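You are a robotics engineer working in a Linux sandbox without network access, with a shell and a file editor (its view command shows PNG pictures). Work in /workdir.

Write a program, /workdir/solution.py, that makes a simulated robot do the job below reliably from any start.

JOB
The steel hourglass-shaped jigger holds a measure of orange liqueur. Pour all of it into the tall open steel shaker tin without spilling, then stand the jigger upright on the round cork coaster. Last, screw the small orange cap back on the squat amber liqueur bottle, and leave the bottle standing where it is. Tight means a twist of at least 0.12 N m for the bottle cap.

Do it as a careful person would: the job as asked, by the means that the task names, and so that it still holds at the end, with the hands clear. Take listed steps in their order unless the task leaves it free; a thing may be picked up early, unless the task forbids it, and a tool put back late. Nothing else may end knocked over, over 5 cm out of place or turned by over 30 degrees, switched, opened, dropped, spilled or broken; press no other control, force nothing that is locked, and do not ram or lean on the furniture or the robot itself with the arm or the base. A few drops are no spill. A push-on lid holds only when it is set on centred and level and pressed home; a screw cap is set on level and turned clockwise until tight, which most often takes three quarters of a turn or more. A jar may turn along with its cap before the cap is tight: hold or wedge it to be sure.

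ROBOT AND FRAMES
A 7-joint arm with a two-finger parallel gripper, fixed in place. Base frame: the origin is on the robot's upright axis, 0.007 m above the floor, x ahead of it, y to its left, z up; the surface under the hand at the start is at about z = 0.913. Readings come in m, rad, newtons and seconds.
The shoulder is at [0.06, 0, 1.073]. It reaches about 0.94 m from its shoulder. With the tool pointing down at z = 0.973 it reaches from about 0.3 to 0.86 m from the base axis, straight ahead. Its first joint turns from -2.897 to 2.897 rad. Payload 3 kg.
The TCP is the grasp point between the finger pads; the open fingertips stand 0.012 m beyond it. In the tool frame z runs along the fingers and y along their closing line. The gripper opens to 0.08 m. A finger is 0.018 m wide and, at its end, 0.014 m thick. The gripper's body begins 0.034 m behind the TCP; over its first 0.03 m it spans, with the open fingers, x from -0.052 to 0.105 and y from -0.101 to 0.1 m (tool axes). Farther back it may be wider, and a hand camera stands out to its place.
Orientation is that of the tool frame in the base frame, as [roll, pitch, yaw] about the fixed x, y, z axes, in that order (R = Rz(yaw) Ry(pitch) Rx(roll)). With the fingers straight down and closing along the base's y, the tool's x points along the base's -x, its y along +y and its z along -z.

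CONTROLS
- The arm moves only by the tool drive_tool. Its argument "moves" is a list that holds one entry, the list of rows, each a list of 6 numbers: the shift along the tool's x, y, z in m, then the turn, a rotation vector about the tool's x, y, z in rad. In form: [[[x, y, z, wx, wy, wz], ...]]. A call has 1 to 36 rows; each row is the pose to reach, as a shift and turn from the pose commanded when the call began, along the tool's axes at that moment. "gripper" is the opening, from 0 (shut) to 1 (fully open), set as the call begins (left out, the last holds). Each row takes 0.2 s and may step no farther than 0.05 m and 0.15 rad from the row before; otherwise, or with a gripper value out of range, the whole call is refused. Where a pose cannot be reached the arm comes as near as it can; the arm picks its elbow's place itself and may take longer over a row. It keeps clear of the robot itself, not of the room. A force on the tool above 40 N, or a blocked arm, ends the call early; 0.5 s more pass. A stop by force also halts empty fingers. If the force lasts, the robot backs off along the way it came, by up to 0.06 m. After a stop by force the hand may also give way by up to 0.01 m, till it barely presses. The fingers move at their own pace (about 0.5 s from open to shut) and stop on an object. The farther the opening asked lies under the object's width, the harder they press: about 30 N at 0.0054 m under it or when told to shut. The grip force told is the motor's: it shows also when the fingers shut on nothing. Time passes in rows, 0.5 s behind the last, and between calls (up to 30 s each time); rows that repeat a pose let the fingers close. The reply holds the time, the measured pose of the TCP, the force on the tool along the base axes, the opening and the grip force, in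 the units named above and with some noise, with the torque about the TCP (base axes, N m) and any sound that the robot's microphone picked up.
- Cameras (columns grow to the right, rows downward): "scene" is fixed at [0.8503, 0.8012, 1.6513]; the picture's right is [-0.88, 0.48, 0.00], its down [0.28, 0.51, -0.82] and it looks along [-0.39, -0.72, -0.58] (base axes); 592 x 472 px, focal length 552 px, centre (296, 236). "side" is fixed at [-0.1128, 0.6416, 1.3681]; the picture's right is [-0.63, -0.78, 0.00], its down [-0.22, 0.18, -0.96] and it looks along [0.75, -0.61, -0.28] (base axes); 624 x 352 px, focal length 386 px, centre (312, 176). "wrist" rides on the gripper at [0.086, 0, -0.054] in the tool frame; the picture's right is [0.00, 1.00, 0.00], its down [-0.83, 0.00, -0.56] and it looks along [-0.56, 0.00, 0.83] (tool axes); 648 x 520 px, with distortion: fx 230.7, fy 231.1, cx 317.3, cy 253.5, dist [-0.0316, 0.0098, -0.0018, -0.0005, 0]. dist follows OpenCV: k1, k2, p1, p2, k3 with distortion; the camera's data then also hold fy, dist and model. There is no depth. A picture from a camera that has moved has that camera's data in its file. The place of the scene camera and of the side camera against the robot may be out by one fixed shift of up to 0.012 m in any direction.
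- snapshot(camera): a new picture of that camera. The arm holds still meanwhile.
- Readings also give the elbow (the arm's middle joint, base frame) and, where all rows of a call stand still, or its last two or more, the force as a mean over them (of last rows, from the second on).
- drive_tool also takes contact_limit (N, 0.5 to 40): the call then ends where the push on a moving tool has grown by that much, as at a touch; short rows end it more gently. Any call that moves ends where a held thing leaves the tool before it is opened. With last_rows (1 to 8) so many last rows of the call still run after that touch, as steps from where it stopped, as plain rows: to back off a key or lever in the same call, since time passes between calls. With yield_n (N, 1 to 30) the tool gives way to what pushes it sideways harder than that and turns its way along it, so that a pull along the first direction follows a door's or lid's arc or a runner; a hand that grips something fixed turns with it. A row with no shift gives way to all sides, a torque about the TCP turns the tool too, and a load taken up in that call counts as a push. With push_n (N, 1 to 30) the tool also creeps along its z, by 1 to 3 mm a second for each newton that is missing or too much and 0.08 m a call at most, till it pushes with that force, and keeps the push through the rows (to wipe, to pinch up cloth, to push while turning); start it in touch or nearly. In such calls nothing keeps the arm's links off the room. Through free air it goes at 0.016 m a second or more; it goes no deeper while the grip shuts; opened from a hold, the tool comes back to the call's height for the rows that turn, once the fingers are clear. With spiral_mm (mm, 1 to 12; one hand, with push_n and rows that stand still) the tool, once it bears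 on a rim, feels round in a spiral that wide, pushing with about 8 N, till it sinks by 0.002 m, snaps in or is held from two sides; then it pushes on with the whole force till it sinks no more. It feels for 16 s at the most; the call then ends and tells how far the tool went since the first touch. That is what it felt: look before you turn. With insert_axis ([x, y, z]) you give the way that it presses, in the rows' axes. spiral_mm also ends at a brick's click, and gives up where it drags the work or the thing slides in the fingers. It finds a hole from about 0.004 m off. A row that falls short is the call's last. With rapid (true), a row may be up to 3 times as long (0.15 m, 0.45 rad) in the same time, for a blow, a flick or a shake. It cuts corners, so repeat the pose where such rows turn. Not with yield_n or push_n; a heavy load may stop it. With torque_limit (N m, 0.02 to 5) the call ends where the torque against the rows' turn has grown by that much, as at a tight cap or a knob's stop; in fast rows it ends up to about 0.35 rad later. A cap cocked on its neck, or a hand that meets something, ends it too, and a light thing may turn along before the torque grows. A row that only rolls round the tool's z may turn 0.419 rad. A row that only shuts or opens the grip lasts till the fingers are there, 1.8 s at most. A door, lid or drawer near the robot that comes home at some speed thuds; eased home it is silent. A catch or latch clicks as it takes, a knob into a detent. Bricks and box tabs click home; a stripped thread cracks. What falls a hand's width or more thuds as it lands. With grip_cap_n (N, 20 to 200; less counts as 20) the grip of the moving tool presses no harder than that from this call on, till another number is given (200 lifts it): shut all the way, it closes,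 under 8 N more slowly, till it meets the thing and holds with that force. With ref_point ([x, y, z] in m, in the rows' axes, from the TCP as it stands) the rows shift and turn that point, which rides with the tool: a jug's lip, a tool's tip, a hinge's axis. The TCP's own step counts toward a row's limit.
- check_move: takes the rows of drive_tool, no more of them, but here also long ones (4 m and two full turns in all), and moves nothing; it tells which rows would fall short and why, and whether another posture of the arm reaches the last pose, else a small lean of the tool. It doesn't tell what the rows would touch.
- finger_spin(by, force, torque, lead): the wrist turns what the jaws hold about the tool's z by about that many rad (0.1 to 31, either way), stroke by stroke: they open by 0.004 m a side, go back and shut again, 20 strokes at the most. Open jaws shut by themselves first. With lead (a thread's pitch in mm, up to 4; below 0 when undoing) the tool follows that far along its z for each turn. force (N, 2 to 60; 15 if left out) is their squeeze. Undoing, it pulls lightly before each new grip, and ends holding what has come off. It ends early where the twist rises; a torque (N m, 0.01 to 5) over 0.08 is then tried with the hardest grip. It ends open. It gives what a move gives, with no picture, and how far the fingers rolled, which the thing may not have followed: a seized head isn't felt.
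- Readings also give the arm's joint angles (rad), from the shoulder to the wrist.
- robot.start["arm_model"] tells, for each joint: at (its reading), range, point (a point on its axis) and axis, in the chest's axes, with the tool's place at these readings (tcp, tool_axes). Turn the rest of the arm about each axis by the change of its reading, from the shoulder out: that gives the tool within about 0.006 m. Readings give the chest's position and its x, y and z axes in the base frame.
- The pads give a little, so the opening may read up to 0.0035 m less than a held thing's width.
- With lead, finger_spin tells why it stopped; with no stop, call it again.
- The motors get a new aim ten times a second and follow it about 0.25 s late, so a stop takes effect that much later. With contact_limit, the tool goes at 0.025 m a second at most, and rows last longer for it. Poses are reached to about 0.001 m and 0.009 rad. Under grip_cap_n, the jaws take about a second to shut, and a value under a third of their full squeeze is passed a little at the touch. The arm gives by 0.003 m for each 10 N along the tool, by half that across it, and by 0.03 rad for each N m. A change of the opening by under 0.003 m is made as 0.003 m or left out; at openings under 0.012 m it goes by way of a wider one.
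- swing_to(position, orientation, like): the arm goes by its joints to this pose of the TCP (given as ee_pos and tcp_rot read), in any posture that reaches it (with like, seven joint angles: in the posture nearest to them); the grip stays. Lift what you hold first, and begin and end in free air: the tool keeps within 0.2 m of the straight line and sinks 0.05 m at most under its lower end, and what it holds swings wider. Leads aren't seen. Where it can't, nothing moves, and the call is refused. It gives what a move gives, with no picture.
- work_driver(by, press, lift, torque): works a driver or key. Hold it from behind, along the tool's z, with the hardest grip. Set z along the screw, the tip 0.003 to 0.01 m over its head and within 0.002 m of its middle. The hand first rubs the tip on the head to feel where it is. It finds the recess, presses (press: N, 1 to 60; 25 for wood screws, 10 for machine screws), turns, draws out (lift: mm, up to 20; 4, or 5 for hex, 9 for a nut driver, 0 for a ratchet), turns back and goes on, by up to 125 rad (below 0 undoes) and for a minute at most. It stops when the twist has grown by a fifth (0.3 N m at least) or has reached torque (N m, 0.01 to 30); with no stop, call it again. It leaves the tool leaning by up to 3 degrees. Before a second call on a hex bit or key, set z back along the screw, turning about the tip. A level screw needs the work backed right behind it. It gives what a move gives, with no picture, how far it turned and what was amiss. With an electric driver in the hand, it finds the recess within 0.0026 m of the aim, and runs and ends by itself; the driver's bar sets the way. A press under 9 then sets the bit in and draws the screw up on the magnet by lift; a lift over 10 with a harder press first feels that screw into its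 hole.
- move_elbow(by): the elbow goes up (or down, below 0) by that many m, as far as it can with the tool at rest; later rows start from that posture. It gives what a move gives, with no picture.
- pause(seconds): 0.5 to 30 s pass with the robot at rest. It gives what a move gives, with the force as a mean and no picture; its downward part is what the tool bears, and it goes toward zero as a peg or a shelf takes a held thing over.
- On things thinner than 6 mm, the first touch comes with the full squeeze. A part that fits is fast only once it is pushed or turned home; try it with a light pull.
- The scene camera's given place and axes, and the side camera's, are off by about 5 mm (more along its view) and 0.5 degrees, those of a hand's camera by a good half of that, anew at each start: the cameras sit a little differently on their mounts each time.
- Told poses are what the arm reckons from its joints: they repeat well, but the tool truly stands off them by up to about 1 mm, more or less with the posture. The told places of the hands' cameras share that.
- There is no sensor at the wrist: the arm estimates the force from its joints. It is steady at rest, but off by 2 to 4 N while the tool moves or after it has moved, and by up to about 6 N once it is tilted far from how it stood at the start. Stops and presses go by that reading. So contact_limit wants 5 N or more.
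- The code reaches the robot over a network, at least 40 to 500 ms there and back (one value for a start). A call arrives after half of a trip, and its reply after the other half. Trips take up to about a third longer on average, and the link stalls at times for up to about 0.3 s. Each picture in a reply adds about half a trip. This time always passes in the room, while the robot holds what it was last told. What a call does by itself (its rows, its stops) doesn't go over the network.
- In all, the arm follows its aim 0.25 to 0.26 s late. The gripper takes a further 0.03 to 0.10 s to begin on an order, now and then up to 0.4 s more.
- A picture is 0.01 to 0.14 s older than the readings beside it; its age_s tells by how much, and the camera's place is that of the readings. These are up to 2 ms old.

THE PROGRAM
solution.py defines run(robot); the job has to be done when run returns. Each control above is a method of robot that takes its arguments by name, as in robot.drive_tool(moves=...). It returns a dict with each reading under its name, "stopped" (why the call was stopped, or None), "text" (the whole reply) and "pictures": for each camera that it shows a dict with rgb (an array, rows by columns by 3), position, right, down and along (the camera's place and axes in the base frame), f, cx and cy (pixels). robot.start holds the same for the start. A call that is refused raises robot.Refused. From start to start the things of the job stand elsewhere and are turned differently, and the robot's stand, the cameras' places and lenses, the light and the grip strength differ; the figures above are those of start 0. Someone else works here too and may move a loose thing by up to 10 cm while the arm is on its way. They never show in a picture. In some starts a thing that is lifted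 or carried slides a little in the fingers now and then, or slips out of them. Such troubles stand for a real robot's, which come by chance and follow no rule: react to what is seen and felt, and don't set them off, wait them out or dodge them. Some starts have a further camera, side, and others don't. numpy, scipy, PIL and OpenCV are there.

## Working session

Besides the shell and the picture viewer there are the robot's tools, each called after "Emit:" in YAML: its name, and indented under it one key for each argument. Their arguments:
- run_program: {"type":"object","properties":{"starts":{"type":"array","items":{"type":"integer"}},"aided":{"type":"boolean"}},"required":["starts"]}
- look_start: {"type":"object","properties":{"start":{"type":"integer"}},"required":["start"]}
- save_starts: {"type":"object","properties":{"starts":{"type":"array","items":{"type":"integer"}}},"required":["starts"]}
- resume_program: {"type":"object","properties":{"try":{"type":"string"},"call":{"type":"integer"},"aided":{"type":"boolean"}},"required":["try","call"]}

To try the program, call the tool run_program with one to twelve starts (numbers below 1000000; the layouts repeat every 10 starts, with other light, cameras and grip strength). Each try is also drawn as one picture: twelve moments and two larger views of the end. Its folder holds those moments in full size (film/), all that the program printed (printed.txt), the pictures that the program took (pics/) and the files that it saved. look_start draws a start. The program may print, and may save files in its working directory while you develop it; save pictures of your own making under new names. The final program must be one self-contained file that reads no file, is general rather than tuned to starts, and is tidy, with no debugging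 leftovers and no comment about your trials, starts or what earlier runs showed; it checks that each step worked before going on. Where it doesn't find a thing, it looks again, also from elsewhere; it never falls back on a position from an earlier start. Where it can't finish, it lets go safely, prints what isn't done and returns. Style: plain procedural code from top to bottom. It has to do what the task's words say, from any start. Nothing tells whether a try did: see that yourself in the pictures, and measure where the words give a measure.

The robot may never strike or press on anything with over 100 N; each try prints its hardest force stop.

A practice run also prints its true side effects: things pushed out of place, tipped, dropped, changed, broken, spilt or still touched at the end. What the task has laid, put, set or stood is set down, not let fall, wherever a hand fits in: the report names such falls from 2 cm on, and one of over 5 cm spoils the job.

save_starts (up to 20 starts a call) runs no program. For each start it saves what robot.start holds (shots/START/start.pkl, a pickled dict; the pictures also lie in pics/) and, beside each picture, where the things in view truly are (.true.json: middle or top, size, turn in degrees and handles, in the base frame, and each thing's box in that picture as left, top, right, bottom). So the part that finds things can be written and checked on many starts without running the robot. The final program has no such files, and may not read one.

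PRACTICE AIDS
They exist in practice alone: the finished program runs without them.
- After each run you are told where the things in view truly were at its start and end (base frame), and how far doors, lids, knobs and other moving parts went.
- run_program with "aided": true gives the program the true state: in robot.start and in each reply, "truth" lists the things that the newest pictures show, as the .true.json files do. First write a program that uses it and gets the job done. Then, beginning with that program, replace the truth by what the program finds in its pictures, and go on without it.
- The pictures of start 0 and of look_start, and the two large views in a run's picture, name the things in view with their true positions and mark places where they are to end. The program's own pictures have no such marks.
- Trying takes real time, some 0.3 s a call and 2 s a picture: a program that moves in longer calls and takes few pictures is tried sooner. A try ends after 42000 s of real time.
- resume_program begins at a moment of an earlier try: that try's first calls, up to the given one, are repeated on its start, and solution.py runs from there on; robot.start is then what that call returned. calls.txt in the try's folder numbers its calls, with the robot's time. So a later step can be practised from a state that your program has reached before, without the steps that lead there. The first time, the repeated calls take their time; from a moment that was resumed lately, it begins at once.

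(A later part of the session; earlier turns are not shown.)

```bash
cd /workdir/dev; wc -l parts/*; cat b.sh mk.sh; cat wrap.py; cat parts/10_head* parts/20_arm* parts/30_move*
```

```text
   30 parts/10_head.py
  245 parts/20_arm.py
   91 parts/30_move.py
  134 parts/40_see.py
  332 parts/50_find.py
  336 parts/60_plan.py
  208 parts/70_look.py
  236 parts/80_job.py
   78 parts/85_run.py
 1690 total
#!/bin/bash
cd /workdir; dev/mk.sh; cat dev/core.py dev/wrap.py "$@" > solution.py; python3 -m pyflakes solution.py 2>/dev/null | head; python3 -c "import solution"
#!/bin/bash
cd /workdir; cat dev/parts/[1-8]*.py > dev/core.py


# ================================================================ development logging
import pickle, time, traceback
np.set_printoptions(precision=4, suppress=True, linewidth=200)
LOG, NOTES, TRUE = [], [], {}
TRUE_NAMES={'jigger':'jigger','shaker tin':'tin','coaster':'coaster','orange liqueur bottle':'bottle','mezcal bottle':'mezcal','bottle cap':'cap','shaker strainer top':'strainer'}
def note(job, *a):
    if a[0]=='begin': job['robot'].job=job
    NOTES.append((len(LOG), a))
    with open('notes.txt','a') as f: print(len(LOG)-1, f"t={job['now']['time_s']:.0f}", *[fmt(x) for x in a], true_of(a), file=f)
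def fmt(x):
    if isinstance(x,(float,np.floating)): return f'{x:.4f}'.rstrip('0') if abs(x)<0.1 else f'{x:.2f}'
    if isinstance(x,(tuple,list)): return '('+' '.join(fmt(y) for y in x)+')'
    return str(x)
def true_of(a):
    if a[0]=='cap' and 'cap' in TRUE: return f"TRUE {TRUE['cap']['centre']} {TRUE['bottle']['yaw']} rel {(TRUE['cap']['yaw']-TRUE['bottle']['yaw'])%360} tilt {TRUE['cap']['tilt']}"
    if len(a)>1 and isinstance(a[1],str) and a[1] in TRUE and a[0] in('watch','shift','hold'): t=TRUE[a[1]]; return f"TRUE {t.get('centre',t.get('top'))} {t.get('tilt')}"
    return ''
class Logged:
    def __init__(s, robot): s.robot=robot; s.start=robot.start; s.Refused=robot.Refused; LOG.append(('start',{},robot.start,None)); s.job=None
    def __getattr__(s, name):
        def call(**k):
            try: r=getattr(s.robot,name)(**k)
            except s.Refused as e:
                LOG.append((name,k,{'refused':str(e)},None)); note(s.job,'REFUSED',name,str(e)[:150]); raise
            st=None
            if name=='snapshot' and s.job: st=pickle.loads(pickle.dumps({a:b for a,b in s.job.items() if a not in('robot','steps','tables','picture','bare','edge','clutter')})); st.update({a:s.job[a] for a in('bare','edge','clutter') if a in s.job})
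            for t in r.get('truth',[]) if name=='snapshot' else []:
                if t['name'] in TRUE_NAMES: TRUE[TRUE_NAMES[t['name']]]=t
            LOG.append((name,k,r,st))
            if r.get('stopped'): note(s.job,'STOPPED',r['stopped'])
            return r
        return call
def new_job(robot):
    return {"robot": robot, "now": robot.start, "arm": read_arm(robot.start) if 'arm_model' in robot.start else None, "things": {}, "counter": 0.92, "hold": None, "full": True, "mapped": False, "fallen": {}, "strokes": 0, "dice": np.random.default_rng(0), "clutter": np.ones((1, 1)),
           "tables": {kind: distance_table(outline) for kind, outline in OUTLINE.items()}}
real_run=run
def run(robot):
    robot=Logged(robot)
    try: real_run(robot)
    except Exception: print(traceback.format_exc()[-600:])
    pickle.dump((LOG,NOTES),open('log.pkl','wb'))
"""Pour the jigger into the shaker tin, stand it on the coaster, and cap the liqueur bottle.

Every thing on the counter is a solid of revolution of known outline. The hand camera finds
them, paths are checked against them with a model of the arm, and each step is looked at or
felt before the next one begins. A thing's place is the middle of its foot, in the base frame.
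"""
import cv2
import numpy as np
from scipy import ndimage
from scipy.optimize import least_squares
from scipy.spatial.transform import Rotation

UP = np.array([0.0, 0.0, 1.0])
CELL = 0.0035  # the room is mapped on a level grid of this pitch
GRID = np.dstack(np.meshgrid(np.arange(-0.45, 1.2, CELL), np.arange(-0.7, 1.15, CELL), 0.0))

# Outlines as (height, radius), from the foot up.
OUTLINE = {
    "jigger": [(0, 0.021), (0.0775, 0.0075), (0.1217, 0.0224)],
    "tin": [(0, 0.0303), (0.07, 0.0385), (0.115, 0.0418), (0.14, 0.043), (0.166, 0.0435)],
    "coaster": [(0, 0.05), (0.006, 0.05)],
    "cap": [(0, 0.015), (0.0234, 0.015)],
    "bottle": [(0, 0.046), (0.115, 0.048), (0.135, 0.046), (0.15, 0.042), (0.16, 0.036), (0.17, 0.023),
               (0.177, 0.0143), (0.193, 0.0143), (0.194, 0.0125), (0.218, 0.0125)],
    "mezcal": [(0, 0.037), (0.21, 0.038), (0.235, 0.034), (0.25, 0.025), (0.265, 0.015), (0.355, 0.016),
               (0.415, 0.028)],
    "strainer": [(0, 0.0465), (0.043, 0.044), (0.056, 0.028), (0.097, 0.029)],
    "martini": [(0, 0.036), (0.005, 0.036), (0.012, 0.01), (0.088, 0.01), (0.165, 0.055)],
    "pint": [(0, 0.03), (0.15, 0.0425)],
}
SET_ON = 0.0145          # how far the cap goes over the neck before its thread bears
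THREAD = 0.004           # the cap sinks by this much in a turn
STROKE = np.radians(30)  # how far one grip turns the cap

# The hand as balls (x, y, z, radius) in the tool frame: body, camera, box and wrist.
HAND_BALLS = np.array(
    [(0, y, -0.054, 0.022) for y in np.linspace(-0.081, 0.081, 11)]
    + [(0, y, -0.078, 0.028) for y in np.linspace(-0.077, 0.077, 7)]
    + [(0, y, -0.103, 0.034) for y in np.linspace(-0.073, 0.073, 5)]
    + [(x, y, -0.044, 0.012) for x in (-0.008, 0.008) for y in (-0.091, 0.091)]
    + [(0.095, 0, -0.067, 0.023), (0.058, 0, -0.086, 0.014), (-0.033, 0, -0.062, 0.031)]
    + [(0, 0, -0.135, 0.052), (0, 0, -0.18, 0.055), (0, 0, -0.235, 0.058), (0, -0.065, -0.125, 0.034)])
FINGER_BALLS = np.array([(0, 0.007, 0.003, 0.011), (0, 0.012, -0.011, 0.012), (0, 0.016, -0.026, 0.014)])
# The forearm as balls (along it from the wrist, along the wrist's hinge, radius).
FOREARM_BALLS = np.array([(0, 0, 0.058), (0, 0.075, 0.06), (-0.07, 0.085, 0.042), (-0.13, 0.07, 0.042),
                          (-0.19, 0.025, 0.06), (-0.25, 0, 0.062), (-0.31, 0, 0.064)])
MAST = (-0.174, 0.175, 0.03)  # x, y and radius of the mast on the robot's stand
CRUISE = 0.5                  # at this height over the counter the hand is above everything
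STRETCHED = 0.467             # the elbow's angle in the stretched arm
CLUTTER = 0.07                # height allowed for the small things that have no outline here
FAR = 0.08                    # gaps wider than this all count as wide


# ---------------------------------------------------------------- geometry

def turn(vector):
    return Rotation.from_rotvec(np.reshape(vector, (-1, 3))).as_matrix().reshape(np.shape(vector)[:-1] + (3, 3))


def turn_vector(rot):
    return Rotation.from_matrix(np.reshape(rot, (-1, 3, 3))).as_rotvec().reshape(np.shape(rot)[:-2] + (3,))


def yaw(angle):
    return turn(np.multiply.outer(angle, UP))


def inverse(rot):
    return np.swapaxes(rot, -1, -2)


def apply(rot, vector):
    return np.einsum("...ij,...j->...i", rot, vector)


def norm(vector):
    return np.linalg.norm(vector, axis=-1)


def unit(vector):
    return vector / (norm(vector)[..., None] + 1e-12)


def angle_between(rot0, rot1):
    return norm(turn_vector(inverse(rot0) @ rot1))


def level(azimuth):
    return np.stack([np.cos(azimuth), np.sin(azimuth), np.zeros_like(azimuth)], -1)


def hand(azimuth, pitch, roll=0.0):
    """Tool axes for fingers that point along azimuth, pitch below level; with roll 0 the camera is on top."""
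    tip = turn(np.multiply.outer(np.add(pitch, np.pi / 2), [0, 1.0, 0]))
    return yaw(azimuth) @ tip @ yaw(np.add(roll, np.pi))


def frame_along(axis):
    """Axes whose z is the given one, and whose x points down if z is level."""
    side = unit(np.cross(axis, [0.001, 0.0007, -1]))
    return np.stack([np.cross(side, axis), side, axis], 1)


def choices(*values):
    """All combinations of the given values, as one flat array for each."""
    return [a.ravel() for a in np.meshgrid(*values, indexing="ij")]


def kind_of(name):
    return name.split()[0]


def height_of(name):
    return OUTLINE[kind_of(name)][-1][0]


def axis_of(job, name):
    return job["fallen"].get(name, UP)


def cap_seat(job):
    """The place of the cap on the bottle after the strokes made so far."""
    return job["things"]["bottle"] + (height_of("bottle") - SET_ON - THREAD * job["strokes"] * STROKE / (2 * np.pi)) * UP


def bearing(job, point):
    offset = np.asarray(point) - job["arm"]["points"][0]
    return np.arctan2(offset[..., 1], offset[..., 0])


def on_map(layer, points):
    cells = np.clip((points[..., :2] - GRID[0, 0, :2]) / CELL + 0.5, 0, np.array(layer.shape[::-1]) - 1).astype(np.int32)
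    return layer[cells[..., 1], cells[..., 0]]


def apart(pos0, rot0, pos1, rot1):
    """Distance between poses, with a turn counted as the way that the hand's corners go."""
    cosine = (np.einsum("...ij,...ij", rot0, rot1) - 1) / 2
    return np.hypot(norm(pos1 - pos0), 0.2 * np.arccos(np.clip(cosine, -1, 1)))


def between(pos0, rot0, pos1, rot1, count):
    """count poses on the straight way from one pose (left out) to another, along a new last pose axis."""
    share = (1 - np.cos(np.pi * np.arange(1, count + 1)[:, None] / count)) / 2
    pos = pos0[..., None, :] + share * (pos1 - pos0)[..., None, :]
    rot = rot0[..., None, :, :] @ turn(share * turn_vector(inverse(rot0) @ rot1)[..., None, :])
    shape = np.broadcast_shapes(pos.shape[:-1], rot.shape[:-2])
    return np.broadcast_to(pos, shape + (3,)), np.broadcast_to(rot, shape + (3, 3))


# ---------------------------------------------------------------- model of the arm

def read_arm(start):
    model = start["arm_model"]
    chest, frame = np.array(start["chest position"]), np.array(start["chest axes"])
    axes = unit(np.array(model["axis"]) @ frame)
    return {"at": np.array(model["at"]), "range": np.array(model["range"]).T, "axes": axes,
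            "cross": np.cross(np.eye(3), axes[:, None]), "points": np.array(model["point"]) @ frame + chest,
            "tcp": np.array(model["tcp"]) @ frame + chest,
            "rot": turn(turn_vector((np.array(model["tool_axes"]) @ frame).T))}


def forward(arm, joints):
    """Tool pose, and a point and the axis of each joint, for any array of postures."""
    rot, shift, points, axes = np.eye(3), np.zeros(joints.shape[:-1] + (3,)), [], []
    for j in range(7):
        points.append(rot @ arm["points"][j] + shift)
        angle, cross = (joints[..., j] - arm["at"][j])[..., None, None], arm["cross"][j]
        rot = rot @ (np.eye(3) + np.sin(angle) * cross + (1 - np.cos(angle)) * (cross @ cross))
        axes.append(rot @ arm["axes"][j])
        shift = points[-1] - rot @ arm["points"][j]
    return rot @ arm["tcp"] + shift, rot @ arm["rot"], np.stack(points, -2), np.stack(axes, -2)


def reach(arm, joints, pos, rot, rounds):
    """Nearest postures for the given poses, and their slack to the joint limits (below 0: out of reach)."""
    for i in range(rounds + 1):
        tcp, axes_now, points, axes = forward(arm, joints)
        off = rot @ inverse(axes_now)
        sine = (off - inverse(off))[..., [2, 0, 1], [1, 2, 0]]
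        angle = np.arctan2(norm(sine), np.einsum("...ii", off) - 1)
        miss = np.concatenate([pos - tcp, 0.3 * angle[..., None] * unit(sine)], -1)
        if i == rounds:
            break
        jac = np.concatenate([np.cross(axes, tcp[..., None, :] - points), 0.3 * axes], -1)
        step = (jac @ np.linalg.solve(inverse(jac) @ jac + 2e-5 * np.eye(6), miss[..., None]))[..., 0]
        joints = np.clip(joints + step / np.maximum(1, np.abs(step).max(-1, keepdims=True) / 0.25), *arm["range"])
    slack = np.minimum(joints - arm["range"][0], arm["range"][1] - joints).min(-1)
    slack = np.minimum(slack, 0.043 + 0.7 * np.maximum(0, joints[..., 3] - STRETCHED) ** 2)
    return joints, np.where(norm(miss) < 0.002, slack, -1.0)


def follow(arm, joints, pos, rot):
    """Postures along paths (candidates by poses), as the arm takes them, and each path's least slack."""
    joints = np.broadcast_to(joints, (len(pos), 7))
    postures, least = [], np.full(len(pos), np.inf)
    for i in range(pos.shape[1]):
        joints, slack = reach(arm, joints, pos[:, i], rot[:, i], 3)
        postures.append(joints)
        least = np.minimum(least, slack)
    return np.stack(postures, 1), least


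def postures_for(job, pos, rot, lean=0.0, wrist=0.0):
    """Postures for the given poses, the elbow leaning sideways by about lean, the forearm rolled by about wrist."""
    toward = bearing(job, pos - 0.2 * rot[..., 2])
    joints = np.zeros(np.shape(toward) + (7,)) + [0, 0.4, 0, 1.7, 0, 0.7, 0]
    joints[..., 0], joints[..., 2], joints[..., 4] = toward - 0.85 * lean, lean, wrist
    twist = inverse(forward(job["arm"], joints)[1]) @ rot
    angle = np.arctan2(twist[..., 1, 0] - twist[..., 0, 1], twist[..., 0, 0] + twist[..., 1, 1])
    middle = job["arm"]["range"][:, 6].mean()
    joints[..., 6] = (angle - middle + np.pi) % (2 * np.pi) - np.pi + middle
    return reach(job["arm"], joints, pos, rot, 22)


def distance_table(outline):
    """Distance to a solid of revolution, by millimetres of height and of radius."""
    heights, radii = np.array(outline).T
    z, r = np.mgrid[-160:600, 0:240] / 1000
    inside = r <= np.interp(z, heights, radii, -1, -1)
    return (ndimage.distance_transform_edt(~inside) - ndimage.distance_transform_edt(inside)) / 1000


def gap_to(job, name, centres, radii):
    """Least gap between a thing and a set of balls, for any array of such sets."""
    table, place = job["tables"][kind_of(name)], job["things"][name]
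    if name in job["fallen"]:
        centres = place + (centres - place) @ frame_along(job["fallen"][name])
    x, y, z = (np.subtract(centres[..., i], place[i], dtype=np.float32) for i in range(3))
    row = np.clip(z * 1000 + 160.5, 0, table.shape[0] - 1).astype(np.int32)
    column = np.minimum(np.sqrt(x * x + y * y) * 1000 + 0.5, table.shape[1] - 1).astype(np.int32)
    return (table.take(row * table.shape[1] + column) - radii).min(-1)


def hand_balls(pos, rot, opening, load=None):
    finger = FINGER_BALLS + [0, opening / 2, 0, 0]
    balls = np.vstack([HAND_BALLS, finger, finger * [1, -1, 1, 1]] + ([] if load is None else [load]))
    return pos[..., None, :] + balls[:, :3] @ inverse(rot), balls[:, 3]


def clearance(job, joints, opening, load=None, target=None):
    """Least gap between the arm, with the balls of its load, and the room, for any array of postures.

    The fingers and the load may touch the counter and the target. In a tight spot things may be brushed.
    """
    pos, rot, points, axes = forward(job["arm"], joints)
    centres, radii = hand_balls(pos, rot, opening, load)
    forearm = points[..., 5:6, :] + FOREARM_BALLS[:, :2] @ axes[..., 4:6, :]
    elbow = points[..., 3:4, :] + np.array([[-0.055], [0.055]]) * axes[..., 3:4, :]
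    centres = np.concatenate([elbow, forearm, centres], -2)
    radii = np.concatenate([[0.07, 0.07], FOREARM_BALLS[:, 2], radii])
    body = 2 + len(FOREARM_BALLS) + len(HAND_BALLS)
    gap = (centres[..., :body, 2] - radii[:body]).min(-1) - job["counter"] + 0.008
    gap = np.minimum(gap, (norm(centres[..., :2] - MAST[:2]) - radii).min(-1) - MAST[2])
    clutter = np.hypot(on_map(job["clutter"], centres), np.maximum(0, centres[..., 2] - job["counter"] - CLUTTER))
    gap = np.minimum(gap, np.maximum(0.005, (clutter - radii).min(-1)))
    for name in job["things"]:
        count = body if name == target else len(radii)
        gap = np.minimum(gap, gap_to(job, name, centres[..., :count, :], radii[:count]) + job["brush"])
    return np.minimum(gap, FAR)


def strain(slack, gap):
    """Cost of coming near the joint limits or near the room; infinite where it cannot be."""
    cost = 2 * np.maximum(0, 1 - slack / 0.3) ** 2 + 3 * np.maximum(0, 1 - slack / 0.15) ** 2
    cost = cost + 6 * np.maximum(0, 1 - gap / 0.03) ** 2 + 3 * (FAR - gap)
    return np.where((slack > 0.05) & (gap > 0.003), cost, np.inf)


def path_cost(job, joints, pos, rot, opening, load=None, target=None):
    """Strain along each of the paths, and the postures at their ends."""
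    postures, slack = follow(job["arm"], joints, pos, rot)
    gap = np.zeros(len(pos))
    gap[slack > 0] = clearance(job, postures[slack > 0], opening, load, target).min(1)
    return strain(slack, gap), postures[:, -1]


# ---------------------------------------------------------------- moving

def tool(job):
    return np.array(job["now"]["ee_pos"]), Rotation.from_euler("xyz", job["now"]["tcp_rot"]).as_matrix()


def joints_now(job):
    return np.array(job["now"]["joint angles"])


def send(job, pos, rot, **options):
    """Drive through base-frame poses, one a row. Tells whether the tool got to the last one unhindered."""
    pos0, rot0 = tool(job)
    rows = np.hstack([(pos - pos0) @ rot0, turn_vector(rot0.T @ rot)])
    job["now"] = job["robot"].drive_tool(moves=[rows.tolist()], **options)
    pos1, rot1 = tool(job)
    return not job["now"]["stopped"] and norm(pos1 - pos[-1]) < 0.01 and angle_between(rot1, rot[-1]) < 0.08


def glide(job, pos, rot, speed=0.2, spin=0.65, **options):
    """Go straight to a pose, easing in and out. Tells whether it got there unhindered."""
    while True:
        pos0, rot0 = tool(job)
        twist = turn_vector(rot0.T @ rot)
        rows = max(norm(pos - pos0) / speed, norm(twist) / spin) / 0.2 * np.pi / 2
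        parts = int(rows / 34) + 1
        count = int(rows / parts) + 2
        share = (1 - np.cos(np.pi * np.minimum(np.arange(1, count + 2) / count, 1)))[:, None] / 2 / parts
        if not send(job, pos0 + share * (pos - pos0), rot0 @ turn(share * twist), **options):
            return False
        if parts == 1:
            return True


def set_jaws(job, opening, rows=4, **options):
    job["now"] = job["robot"].drive_tool(moves=[[[0.0] * 6] * rows], gripper=opening / 0.08, **options)


def travel(job, pos, rot):
    """Glide to a pose, more gently with something in the hand."""
    pace = {"speed": 0.13, "spin": 0.5} if job["hold"] else {}
    for _ in range(2):
        if apart(*tool(job), pos, rot) < 0.003 or glide(job, pos, rot, **pace):
            return
        if job["now"]["stopped"]:
            raise RuntimeError(job["now"]["stopped"].split(";")[0])
    raise RuntimeError("the arm fell short of its aim")


def strayed(job, posture):
    """Whether the arm has put its elbow or its wrist clearly elsewhere than in the posture."""
    elbows = forward(job["arm"], np.array([joints_now(job), posture]))[2][:, 3]
    return norm(elbows[0] - elbows[1]) > 0.05 or np.abs(joints_now(job) - posture)[3:].max() > 0.25


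def swing(job, joints):
    """Change to another posture at cruising height, in short swings that stay over everything."""
    arm, start = job["arm"], joints_now(job)
    count = int(np.max(np.abs(joints - start) * [1, 1, 1, 1, 1, 1, 0.5]) / 0.7) + 1
    way = np.linspace(start, joints, count + 1)
    pos, rot = forward(arm, way)[:2]
    for extra in (0.0, 0.05, 0.1, 0.15):
        pos[1:-1, 2] = np.maximum(pos[1:-1, 2], job["counter"] + CRUISE + extra)
        stretch = norm(pos - 0.21 * rot[..., 2] - arm["points"][1])[1:-1, None]
        pos[1:-1] -= 1.5 * np.maximum(0, stretch - 0.7) * level(bearing(job, pos[1:-1]))
        way = reach(arm, way, pos, rot, 10)[0]
        gaps = clearance(job, np.linspace(way[:-1], way[1:], 12, axis=1).reshape(-1, 7), job["now"]["opening"])
        if gaps.min() >= 0.8 * min(gaps[0], gaps[-1], 0.04):
            break
    else:
        raise RuntimeError("there is no clear way across")
    for posture in way[1:]:
        pos, rot = forward(arm, posture)[:2]
        try:
            job["now"] = job["robot"].swing_to(position=pos.tolist(), like=posture.tolist(),
                                               orientation=Rotation.from_matrix(rot).as_euler("xyz").tolist())
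        except job["robot"].Refused:
            travel(job, pos, rot)


def touch_down(job, pos, rot):
    """Go down slowly toward pos till something bears the hand. Tells whether it does."""
    for _ in range(6):
        height = tool(job)[0][2]
        if glide(job, pos, rot, speed=0.012, contact_limit=6):
            return False
        if height - tool(job)[0][2] < 0.0008:
            break
    return True
```

```bash
cd /workdir/dev; cat parts/40_see* 
```

```text
# ---------------------------------------------------------------- pictures

# Where the hand camera is meant to sit in the tool frame, and its right, down and along as columns.
MOUNT = np.array([0.08745, 0.0, -0.0533])
MOUNT_AXES = np.array([[0, -0.82693, -0.5623], [1, 0, 0], [0, -0.5623, 0.82693]])
# Straight edges of an open finger and of the hand's body, from end to end, in mm of the tool frame.
FINGER_EDGES = np.array([
    [(7.15, 41.50, 10.09), (7.22, 48.50, 10.17)], [(8.94, 48.91, -4.84), (8.91, 48.80, 7.16)],
    [(7.12, 47.72, -6.15), (-6.88, 47.69, -6.17)], [(-8.62, 41.00, -5.85), (-8.67, 46.50, -5.96)],
    [(8.91, 53.78, -4.84), (8.87, 53.65, 6.66)], [(9.03, 56.01, -7.83), (10.46, 63.99, -21.95)],
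    [(-8.86, 48.20, -7.82), (-10.00, 54.67, -18.69)], [(-8.70, 39.86, -4.97), (-8.70, 39.81, -0.77)],
    [(10.54, 64.58, -24.04), (10.49, 64.56, -32.24)], [(15.99, 3.00, -35.09), (16.00, 60.00, -35.05)]]) / 1000


def project(view, points):
    """Pixels of base-frame points; those behind or far beside the camera land outside the picture."""
    local = (points - view["pos"]) @ view["rot"]
    depth = np.maximum(local[..., 2], 0.3 * norm(local[..., :2]) + 1e-9)
    x, y = local[..., 0] / depth, local[..., 1] / depth
    k1, k2, p1, p2, k3 = view["dist"]
    r = x * x + y * y
    gain = 1 + r * (k1 + r * (k2 + r * k3))
    bent = np.stack([x * gain + 2 * p1 * x * y + p2 * (r + 2 * x * x),
                     y * gain + 2 * p2 * x * y + p1 * (r + 2 * y * y)], -1)
    return bent * view["focal"] + view["centre"]


def sample(image, pixels):
    flat = pixels.reshape(-1, 2).astype(np.float32)
    grid = np.pad(flat, ((0, 256 - len(flat) % 256), (0, 0))).reshape(-1, 256, 2)
    values = cv2.remap(image, grid, None, cv2.INTER_LINEAR)
    return values.reshape((-1,) + image.shape[2:])[:len(flat)].reshape(pixels.shape[:-1] + image.shape[2:])


def edge_tensor(rgb, blur):
    """Colour gradients as (strength, then the two parts that tell their doubled direction)."""
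    smooth = np.sqrt(cv2.GaussianBlur(rgb, (0, 0), blur) + 0.02)
    gx, gy = (cv2.Scharr(smooth, -1, *order, scale=np.hypot(blur, 1) / 32) for order in ((1, 0), (0, 1)))
    return np.dstack([(gx * gx + gy * gy).mean(2), (gx * gx - gy * gy).mean(2), (2 * gx * gy).mean(2)])


def edge_field(tensor):
    """Direction of the edges, of length near 1 on any clear edge."""
    return tensor[..., 1:] / (tensor[..., :1] + 0.012 ** 2)


def line_field(rgb, blur):
    """Direction of the thin dark lines, in the form of an edge field."""
    smooth = cv2.GaussianBlur(np.sqrt(rgb.mean(2)), (0, 0), blur)
    xx, xy, yy = (cv2.Sobel(smooth, -1, *order, scale=blur ** 2 / 4) for order in ((2, 0), (1, 1), (0, 2)))
    field = np.dstack([xx - yy, 2 * xy])
    return field / (norm(field)[..., None] + 0.003)


def make_view(picture):
    rgb = np.asarray(picture["rgb"], np.float32) / 255
    axes = turn(turn_vector(np.array([picture["right"], picture["down"], picture["along"]]).T))
    view = {"rgb": rgb, "told": (np.array(picture["position"]), axes), "pos": np.array(picture["position"]), "rot": axes,
            "focal": np.array([picture["f"], picture.get("fy", picture["f"])]),
            "centre": np.array([picture["cx"], picture["cy"]]), "dist": picture.get("dist", np.zeros(5)),
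            "tensor": edge_tensor(rgb, 0.7), "open": np.ones(rgb.shape[:2], np.float32)}
    view["field"] = edge_field(edge_tensor(rgb, 1.0))
    return view


def remount(view, pos, rot, error):
    return dict(view, pos=pos + rot @ error[:3], rot=rot @ turn(error[3:]))


def normals_of(view, points, tangents):
    along = unit(project(view, points + 0.0005 * tangents) - project(view, points))
    return along[..., ::-1] * [1, -1]


def doubled(normals):
    return np.stack([normals[..., 0] ** 2 - normals[..., 1] ** 2, 2 * normals[..., 0] * normals[..., 1]], -1)


def edge_support(view, points, tangents, shifts):
    """For each shift of the points: how well edges run along them, summed, and how many are in view."""
    pixels = project(view, points + shifts[:, None])
    seen = sample(view["open"], pixels)
    agree = (sample(view["field"], pixels) * doubled(normals_of(view, points, tangents))).sum(-1)
    return (agree * seen).sum(1), seen.sum(1)


def nearest_edges(view, points, tangents, span):
    """The edge that runs along each point within span pixels: its pixel, its normal and its weight."""
    pixels, normals = project(view, points), normals_of(view, points, tangents)
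    offsets = np.arange(-span - 1, span + 1.01, 0.25)
    tensor = sample(view["tensor"], pixels[:, None] + offsets[:, None] * normals[:, None])
    power = np.maximum(0, (tensor[..., 1:] * doubled(normals)[:, None]).sum(-1))
    power = np.sqrt(ndimage.gaussian_filter1d(power, 1.6, axis=1, mode="nearest"))
    before, at, after = power[:, :-2], power[:, 1:-1], power[:, 2:]
    merit = (at > before) * (at >= after) * at ** 2 / (at ** 2 + 0.025 ** 2)
    pick = np.arange(len(points)), np.argmax(merit * np.exp(-0.5 * (offsets[1:-1] / span) ** 2), 1)
    fraction = (before - after)[pick] / np.minimum((before - 2 * at + after)[pick], -1e-9) / 2
    found = pixels + (offsets[1:-1][pick[1]] + 0.25 * np.clip(fraction, -1, 1))[:, None] * normals
    return found, normals, merit[pick] * (sample(view["open"], found) > 0.99)


def fit_edges(model, guess, spread, spans=(3, 2, 1.5)):
    """Parameters near guess at which model(parameters), a list of (view, points, tangents), lies on edges."""
    values = guess
    for span in spans:
        targets = [nearest_edges(*part, span) for part in model(values)]

        def misfit(trial):
            parts = []
            for (view, points, _), (found, normals, weight) in zip(model(trial), targets):
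                miss = ((project(view, points) - found) * normals).sum(1) / (0.35 * span)
                parts.append(np.sign(miss) * np.sqrt(weight * np.log1p(miss ** 2)))
            return np.concatenate(parts + [(trial - guess) / spread])

        values = least_squares(misfit, values, x_scale=0.001, xtol=1e-6, ftol=1e-4, max_nfev=15).x
    return values


def finger_edges():
    ends = np.vstack([FINGER_EDGES, FINGER_EDGES * [1, -1, 1]])
    points = np.linspace(ends[:, 0], ends[:, 1], 7, axis=1).reshape(-1, 3)
    return points, np.repeat(unit(ends[:, 1] - ends[:, 0]), 7, 0)


def mount_error(views):
    """How the hand camera sits off its told place (shift, then turn), from the open fingers in its pictures."""
    points, tangents = finger_edges()
    shifts = np.stack(choices(np.arange(-11, 12), np.arange(-11, 12), np.arange(-15, 16)), 1) / 1000
    support = sum(edge_support(remount(view, MOUNT, MOUNT_AXES, np.zeros(6)), points[::2], tangents[::2],
                               -shifts @ MOUNT_AXES.T)[0] for view in views)
    return fit_edges(lambda error: [(remount(view, MOUNT, MOUNT_AXES, error), points, tangents) for view in views],
                     np.r_[shifts[np.argmax(support)], 0, 0, 0], np.repeat([0.01, 0.003], 3) / np.sqrt(len(views)))
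```

```bash
cd /workdir/dev; cat parts/50_find* 
```

```text
# ---------------------------------------------------------------- finding things

# Colours as least and greatest log(red / green), log(green / blue) and log(red), each against the counter's.
COLOURS = {
    "orange": [(0.28, 0.42, -0.9), (9, 9, 9)],
    "cork": [(0.08, 0.13, -0.8), (0.32, 0.55, 9)],
    "amber": [(0.11, 0.02, -9), (9, 9, -0.35)],
    "red": [(0.33, -9, -9), (9, 0.35, -0.2)],
    "olive": [(-9, 0.22, -9), (0.22, 9, -0.4)],
    "dark": [(-9, -9, -9), (0.08, 0.1, -0.95)],
    "black": [(-9, -9, -9), (0.25, 9, -0.8)],
    "steel": [(-9, -9, -1.3), (-0.03, -0.02, 9)],
}
# What each thing shows: heights of its ring edges, and patches of colour as (colour, height, radius, facing).
# A patch is a disc that faces up (1) or down (-1), or a band round the wall (0).
RINGS = {"jigger": [0.1217, 0], "tin": [0.166], "coaster": [0.006], "cap": [0.0234, 0], "bottle": [0.218, 0],
         "mezcal": [0.35, 0], "strainer": [0.097, 0], "martini": [0.165, 0.003], "pint": [0.15]}
PATCHES = {"jigger": [("steel", 0.12, 0.012, 1)], "tin": [("dark", 0.166, 0.03, 1)],
           "coaster": [("cork", 0.006, 0.035, 1)], "strainer": [("steel", 0.05, 0.032, 1)],
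           "cap": [("orange", 0.02, 0.008, 1), ("orange", 0.012, 0.014, 0), ("black", 0, 0.008, -1)],
           "bottle": [("amber", 0.135, 0.03, 1), ("amber", 0.19, 0.006, 1)],
           "mezcal": [("red", 0.32, 0.007, 1), ("olive", 0.235, 0.018, 1)], "martini": [], "pint": []}
# How well a thing's edges and its colours must match for it to count as seen.
LEAST_LIKENESS = {"jigger": (0.24, 0.48), "tin": (0.35, 0.4), "coaster": (0.4, 0.55), "cap": (0.3, 0.6),
                  "bottle": (0.25, 0.35), "mezcal": (0.3, 0.3), "strainer": (0.28, 0), "martini": (0.25, 0),
                  "pint": (0.35, 0)}


def patches_of(job, name):
    """A thing's patches of colour. The empty jigger has none: it mirrors the room."""
    return [] if name == "jigger" and not job["full"] else PATCHES[kind_of(name)]


def counter_colour(views):
    pixels = np.vstack([view["rgb"][::3, ::3][view["open"][::3, ::3] > 0] for view in views])
    light = pixels.mean(1)
    return np.median(pixels[light > np.percentile(light, 75)], 0)


def colour_match(job, rgb, colour):
    red, green, blue = np.moveaxis(np.log(rgb / job["colour"] + 0.04), -1, 0)
    tint = np.stack([red - green, green - blue, red], -1)
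    least, greatest = COLOURS[colour]
    return np.clip(np.minimum(tint - least, greatest - tint).min(-1) / 0.05 + 0.5, 0, 1)


def hand_view(job, view, opening, hold=None):
    """A view of the hand camera, put in its true place, with the hand and its load masked out."""
    own = remount(view, MOUNT, MOUNT_AXES, job["mount"])
    mask = np.ones(view["open"].shape, np.uint8)
    pad = np.stack(choices([-0.009, 0.009], [0, 0.0145], [-0.007, 0.0115]), 1)
    shank = np.vstack([pad[::2] + [0, 0.001, 0], np.stack(choices([-0.011, 0.011], [0.008, 0.026], [-0.021, -0.036]), 1)])
    blocks = [(block + [0, opening / 2, 0]) * [1, side, 1] for block in (pad, shank) for side in (-1, 1)]
    if hold:
        rings = [z * UP + r * level(np.arange(24) * np.pi / 12) for z, r in OUTLINE[hold["name"]]]
        blocks += [hold["foot"] + np.vstack(pair) @ frame_along(hold["axis"]).T for pair in zip(rings, rings[1:])]
    for block in blocks:
        cv2.fillConvexPoly(mask, cv2.convexHull(project(own, block).round().astype(np.int32)), 0)
    mask[int(project(own, FINGER_EDGES[-1, 1] * [[1, 1, 1], [1, -1, 1]])[:, 1].min()) - 2:] = 0
    mask = cv2.erode(mask, np.ones((7, 7), np.uint8), borderValue=0)
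    return dict(remount(view, *view["told"], job["mount"]), open=mask.astype(np.float32))


def hidden(kind, points, eye):
    """Which points, given like the eye from the foot of a thing, lie behind that thing."""
    steps = np.geomspace(0.004, 0.45, 45)[:, None]
    ray = points[:, None] + np.minimum(steps, norm(eye - points)[:, None, None]) * unit(eye - points)[:, None]
    heights, radii = np.array(OUTLINE[kind]).T
    return (norm(ray[..., :2]) < np.interp(ray[..., 2] - 0.0003, heights, radii, 0, 0) - 0.0007).any(1)


def contour(kind, eye):
    """Points and directions of the edges that a thing shows to the eye, all given from its foot."""
    heights, radii = np.array(OUTLINE[kind]).T
    z = np.tile(np.linspace(0.002, max(RINGS[kind]) - 0.002, int(6 * heights[-1] / radii.max()) + 1), 2)
    r = np.interp(z, heights, radii)
    slope = (np.interp(z + 1e-4, heights, radii) - r) / 1e-4
    cosine = (r + slope * (eye[2] - z)) / (norm(eye[:2]) + 1e-9)
    outward = level(np.arctan2(eye[1], eye[0]) + np.repeat([-1, 1], len(z) // 2) * np.arccos(np.clip(cosine, -1, 1)))
    flank = r[:, None] * outward + np.outer(z, UP)
    shown = np.abs(cosine) < 0.98
    points, tangents = [flank[shown]], [unit(np.cross(outward - np.outer(slope, UP), flank - eye))[shown]]
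    outward = level(np.linspace(0, 2 * np.pi, 60, endpoint=False))
    for height in RINGS[kind]:
        points.append(np.interp(height, heights, radii) * outward + height * UP)
        tangents.append(np.cross(UP, outward))
    points, tangents = np.vstack(points), np.vstack(tangents)
    shown = ~hidden(kind, points, eye)
    return points[shown], tangents[shown]


def posed_contour(kind, foot, axis, eye):
    """The same for a thing with any foot and axis."""
    frame = frame_along(axis)
    points, tangents = contour(kind, (eye - foot) @ frame)
    return points @ frame.T + foot, tangents @ frame.T


def in_sight(job, name, points, eye):
    """Which base-frame points no other known thing hides from the eye."""
    shown = np.ones(len(points), bool)
    for other, place in job["things"].items():
        if other != name and other not in job["fallen"]:
            shown &= ~hidden(kind_of(other), points - place, eye - place)
    return shown


def contours(job, name, place, views):
    """For each view, the edges of a thing at place that nothing else hides: (view, points, directions)."""
    parts = []
    for view in views:
        points, tangents = posed_contour(kind_of(name), place, axis_of(job, name), view["pos"])
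        shown = in_sight(job, name, points, view["pos"])
        parts.append((view, points[shown], tangents[shown]))
    return parts


def likeness(job, name, place, views):
    """How well the views show a thing at place: its edges (up to 1), its colours (up to 1), edge points seen."""
    agree, seen = np.sum([edge_support(*part, np.zeros((1, 3))) for part in contours(job, name, place, views)], 0)[:, 0]
    axis, match, count = axis_of(job, name), 0.0, 0.0
    outward = level(2.4 * np.arange(24)) @ frame_along(axis).T
    for colour, height, radius, facing in patches_of(job, name):
        points = place + height * axis + radius * np.sqrt(np.linspace(0.1 if facing else 1, 1, 24))[:, None] * outward
        for view in views:
            pixels = project(view, points)
            weight = np.maximum(0, (unit(view["pos"] - points) * (facing * axis if facing else outward)).sum(1))
            weight *= sample(view["open"], pixels) * in_sight(job, name, points, view["pos"])
            match, count = match + weight @ colour_match(job, sample(view["rgb"], pixels), colour), count + weight.sum()
    return agree / (seen + 5), (match + 0.5) / (count + 1), seen


def is_like(name, edges, colours):
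    return edges > LEAST_LIKENESS[kind_of(name)][0] and colours > LEAST_LIKENESS[kind_of(name)][1]


def rough_place(job, name, place, views, scope, count=21):
    """Of count by count places within scope, the one at which most edges run along a thing's outline."""
    shifts = np.stack(choices(np.linspace(-scope, scope, count), np.linspace(-scope, scope, count), [0.0]), 1)
    agree, seen = np.sum([edge_support(*part, shifts) for part in contours(job, name, place, views)], 0)
    return place + shifts[np.argmax(agree / (seen + 20) - norm(shifts))]


def refine(job, name, place, views, scope, leeway=0.0003):
    """The place within about scope at which a thing's edges fit the views; its height may give by leeway."""
    place = rough_place(job, name, place, views, scope)
    parts = contours(job, name, place, views)
    return place + fit_edges(lambda shift: [(view, points + shift, tangents) for view, points, tangents in parts],
                             np.zeros(3), np.array([0.003, 0.003, leeway]))


def flattened(job, view, height):
    """A view laid onto the grid at a height over the counter, and where it shows that grid."""
    pixels = project(view, GRID + (job["counter"] + height) * UP)
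    return sample(view["rgb"], pixels), sample(view["open"], pixels)


def evidence(job, kind, views):
    """For each place of the grid, how much its top ring and its colours speak for a thing standing there."""
    heights, radii = np.array(OUTLINE[kind]).T
    rows, columns = np.mgrid[-22:23, -22:23] * CELL
    away, direction = np.hypot(rows, columns), doubled(unit(np.dstack([columns, rows])))
    total, discs = 0, [patch[:3] for patch in patches_of(job, kind) if patch[3] > 0]
    for colour, height, radius in [(None, RINGS[kind][0], np.interp(RINGS[kind][0], heights, radii))] + discs:
        kernel = 1.0 * (away <= radius) if colour else np.exp(-0.5 * ((away - radius) / 0.002) ** 2)
        kernel /= kernel.sum()
        votes, seen = 0, 0
        for view in views:
            flat, mask = flattened(job, view, height)
            vote = colour_match(job, flat, colour)[..., None] if colour else edge_field(edge_tensor(flat, 0.6))
            votes, seen = votes + vote * mask[..., None], seen + mask
        kernels = [kernel] if colour else [kernel * direction[..., 0], kernel * direction[..., 1]]
        votes = sum(cv2.filter2D(votes[..., i], -1, k) for i, k in enumerate(kernels))
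        total = total + (0.4 if colour == "steel" else 1) * votes / (cv2.filter2D(seen, -1, kernel) + 1.5)
    return total


def peaks(job, name, votes, count=5):
    """The places on the counter with most votes for a thing, apart from each other and from the known things."""
    grid, radius, places = GRID + job["counter"] * UP, OUTLINE[kind_of(name)][0][1], []
    for other, place in job["things"].items():
        if other not in (name, "coaster"):
            votes[norm(grid - place) < OUTLINE[kind_of(other)][0][1] + radius - 0.005] = 0
    for _ in range(count):
        places.append(grid[np.unravel_index(np.argmax(votes), votes.shape)])
        votes[norm(grid - places[-1]) < radius + 0.005] = 0
    return places


def merit_of(edges, colours):
    return edges * min(1, 0.3 + 1.4 * colours)


def find(job, name, views, leeway=0.0003):
    """Enter the place of a thing, if the views show it standing on the counter."""
    places = peaks(job, name, evidence(job, kind_of(name), views))
    places = [refine(job, name, place, views, 0.012, leeway) for place in places]
    found = [likeness(job, name, place, views)[:2] + (place,) for place in places]
    note(job, "find", name, found[:3])
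    found = [entry for entry in found if is_like(name, *entry[:2])]
    if found:
        job["things"][name] = max(found, key=lambda entry: merit_of(*entry[:2]))[2]


def cap_pose(job, middle, views):
    """Whether the cap, with its middle about there, stands or lies: how well the best pose matches, and its axis."""
    axes, (top, radius) = np.array([UP, -UP, *level(np.arange(36) * np.pi / 18)]), OUTLINE["cap"][-1]
    matches, count = np.zeros(len(axes)), 0.2
    for view in views:
        plane = frame_along(unit(view["pos"] - middle))[:, :2]
        pixels = project(view, middle + 0.0005 * np.mgrid[-62:63, -62:63].T @ plane.T)
        if sample(view["open"], pixels).mean() < 0.9 or not in_sight(job, "cap", middle[None], view["pos"])[0]:
            continue
        rgb, count = sample(view["rgb"], pixels), count + 1
        red, _, blue = np.moveaxis(np.log(rgb / (np.median(rgb, (0, 1)) + 0.001) + 0.04), -1, 0)
        orange_and_dark = np.clip(np.dstack([(red - blue) / 0.7, -red / 0.9]), 0, 1).astype(np.float32)
        for i, axis in enumerate(axes):
            ring = radius * level(np.arange(24) * np.pi / 12) @ frame_along(axis).T
            mouth, lid = (np.int32(16 * ((ring + end * top * axis) @ plane / 0.0005 + 48)) for end in (-0.5, 0.5))
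            model = np.zeros((97, 97, 2), np.float32)
            cv2.fillConvexPoly(model, cv2.convexHull(np.vstack([mouth, lid])), (1, 0), shift=4)
            if axis @ (view["pos"] - middle) < 0:
                cv2.fillConvexPoly(model, mouth, (0, 1), shift=4)
            matches[i] += cv2.matchTemplate(orange_and_dark, cv2.GaussianBlur(model, (0, 0), 2.5), cv2.TM_CCOEFF_NORMED).max()
    return matches.max() / count, axes[np.argmax(matches)]


def resting_foot(job, name, spot, axis, views, scope):
    """The foot of a thing that rests on the counter with the given axis, its middle within scope of a spot."""
    half, radius = height_of(name) / 2, OUTLINE[name][0][1] + 0.0007
    foot = np.r_[spot[:2], job["counter"] + (half if axis[2] else radius)] - half * axis
    return rough_place(dict(job, fallen={name: axis}), name, foot, views, scope)


def enter_pose(job, name, foot, axis, views):
    """Fit the place and the heading of a fallen thing to the views, and enter them."""
    half = height_of(name) / 2
    middle, parts = foot + half * axis, contours(dict(job, fallen={name: axis}), name, foot, views)

    def model(change):
        rot = yaw(change[3])
        return [(view, middle + change[:3] + (points - middle) @ rot.T, tangents @ rot.T) for view, points, tangents in parts]

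    change = fit_edges(model, np.zeros(4), np.array([0.003, 0.003, 0.001, 0.1]))
    job["fallen"][name] = yaw(change[3]) @ axis
    job["things"][name] = middle + change[:3] - half * job["fallen"][name]
    if axis[2] > 0.5:
        del job["fallen"][name]


def newly_covered(job, views, size):
    """For each place of the grid, how much of the counter round it was bare at first and is not now."""
    return ndimage.gaussian_filter((job["bare"] - bare_counter(job, views)) * (job["edge"] > 0), size / CELL)


def find_cap(job, views):
    """Enter the pose of the cap, if the views show it on the bottle or anywhere on the counter."""
    if "bottle" in job["things"] and likeness(job, "cap", cap_seat(job), views)[1] > 0.55:
        job["things"]["cap"] = cap_seat(job)
        return
    votes = (evidence(job, "cap", views) + newly_covered(job, views, 0.01)) * (job["edge"] * job["clutter"] > 0)
    middles = [spot + 0.013 * UP for spot in peaks(job, "cap", votes, 8)]
    poses = [cap_pose(job, middle, views) + (middle,) for middle in middles]
    note(job, "rest", "cap", poses, likeness(job, "cap", cap_seat(job), views))
    match, axis, middle = max(poses, key=lambda pose: pose[0])
    if match > 0.65:
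        enter_pose(job, "cap", resting_foot(job, "cap", middle, axis, views, 0.008), axis, views)


def find_jigger(job, views):
    """Enter the pose of the jigger, if the views show it standing or lying anywhere on the counter."""
    poses = [(refine(job, "jigger", spot, views, 0.012), UP) for spot in peaks(job, "jigger", evidence(job, "jigger", views))]
    for spot in peaks(job, "jigger", newly_covered(job, views, 0.025), 3):
        poses += [(resting_foot(job, "jigger", spot, axis, views, 0.035), axis) for axis in level(np.arange(48) * np.pi / 24)]
    matches = [likeness(dict(job, fallen={"jigger": axis}), "jigger", foot, views)[0] for foot, axis in poses]
    note(job, "rest", "jigger", [(matches[i], poses[i]) for i in np.argsort(matches)[::-1][:4]])
    if max(matches) > 0.25:
        enter_pose(job, "jigger", *poses[np.argmax(matches)], views)


def near_things(job, margin, names=None):
    return np.any([norm(GRID[..., :2] - place[:2]) < OUTLINE[kind_of(name)][0][1] + margin
                   for name, place in job["things"].items() if name in (names or [name])], 0)


def bare_counter(job, views):
    """For each place of the grid, the share of the views that show the bare counter there."""
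    near, bare, seen = near_things(job, 0.1), 0, 0
    for view in views:
        flat, mask = flattened(job, view, 0)
        mask = mask > 0.99
        if np.sum(near & mask) > 2000:
            red, green, blue = np.moveaxis(np.log(flat / np.median(flat[near & mask], 0) + 0.04), -1, 0)
            bare, seen = bare + mask * (abs(red - green) < 0.07) * (abs(green - blue) < 0.11) * (red > -0.42), seen + mask
    return bare / (seen + 0.5)


def map_counter(job, views):
    """Enter for each place of the grid how far it lies within the counter's edge, and how far from small things."""
    job["bare"] = bare_counter(job, views)
    pieces = ndimage.label(ndimage.binary_opening(job["bare"] > 0.45, iterations=5))[0]
    largest = pieces == np.argmax(np.bincount(pieces.ravel(), minlength=2)[1:]) + 1
    largest |= near_things(job, 0, ("coaster", "tin", "bottle", "mezcal", "cap"))
    corners = cv2.convexHull(cv2.findNonZero(largest.astype(np.uint8)))
    job["edge"] = CELL * ndimage.distance_transform_edt(cv2.fillConvexPoly(np.zeros(pieces.shape, np.uint8), corners, 1))
    clutter = (job["edge"] > 0.02) & (job["bare"] < 0.2) & ~near_things(job, 0.03)
    job["clutter"] = CELL * ndimage.distance_transform_edt(~ndimage.binary_opening(clutter, iterations=5))


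def fit_together(job, views):
    """Fit the camera's mount, the counter's height and the things' places at once to views with open fingers."""
    names = [name for name in ("coaster", "tin", "bottle", "mezcal", "jigger") if name in job["things"]]
    parts = [contours(job, name, job["things"][name], views) for name in names]
    fingers, whole = finger_edges(), [dict(view, open=np.ones_like(view["open"])) for view in views]
    merged = [(view, np.vstack([part[i][1] for part in parts]), np.vstack([part[i][2] for part in parts]),
               np.repeat(np.arange(len(names)), [len(part[i][1]) for part in parts])) for i, view in enumerate(views)]

    def shifts(values):
        return np.c_[values[7:].reshape(-1, 2), values[6] - np.array([job["things"][name][2] for name in names])]

    def model(values):
        return ([(remount(view, MOUNT, MOUNT_AXES, values[:6]), *fingers) for view in whole]
                + [(remount(view, *view["told"], values[:6]), points + shifts(values)[owner], tangents)
                   for view, points, tangents, owner in merged])

    guess = np.r_[job["mount"], job["counter"], np.zeros(2 * len(names))]
    values = fit_edges(model, guess, np.r_[np.repeat([0.003, 0.001], 3), np.full(len(guess) - 6, 0.01)])
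    job["mount"], job["counter"] = values[:6], values[6]
    for name, shift in zip(names, shifts(values)):
        job["things"][name] = job["things"][name] + shift
```

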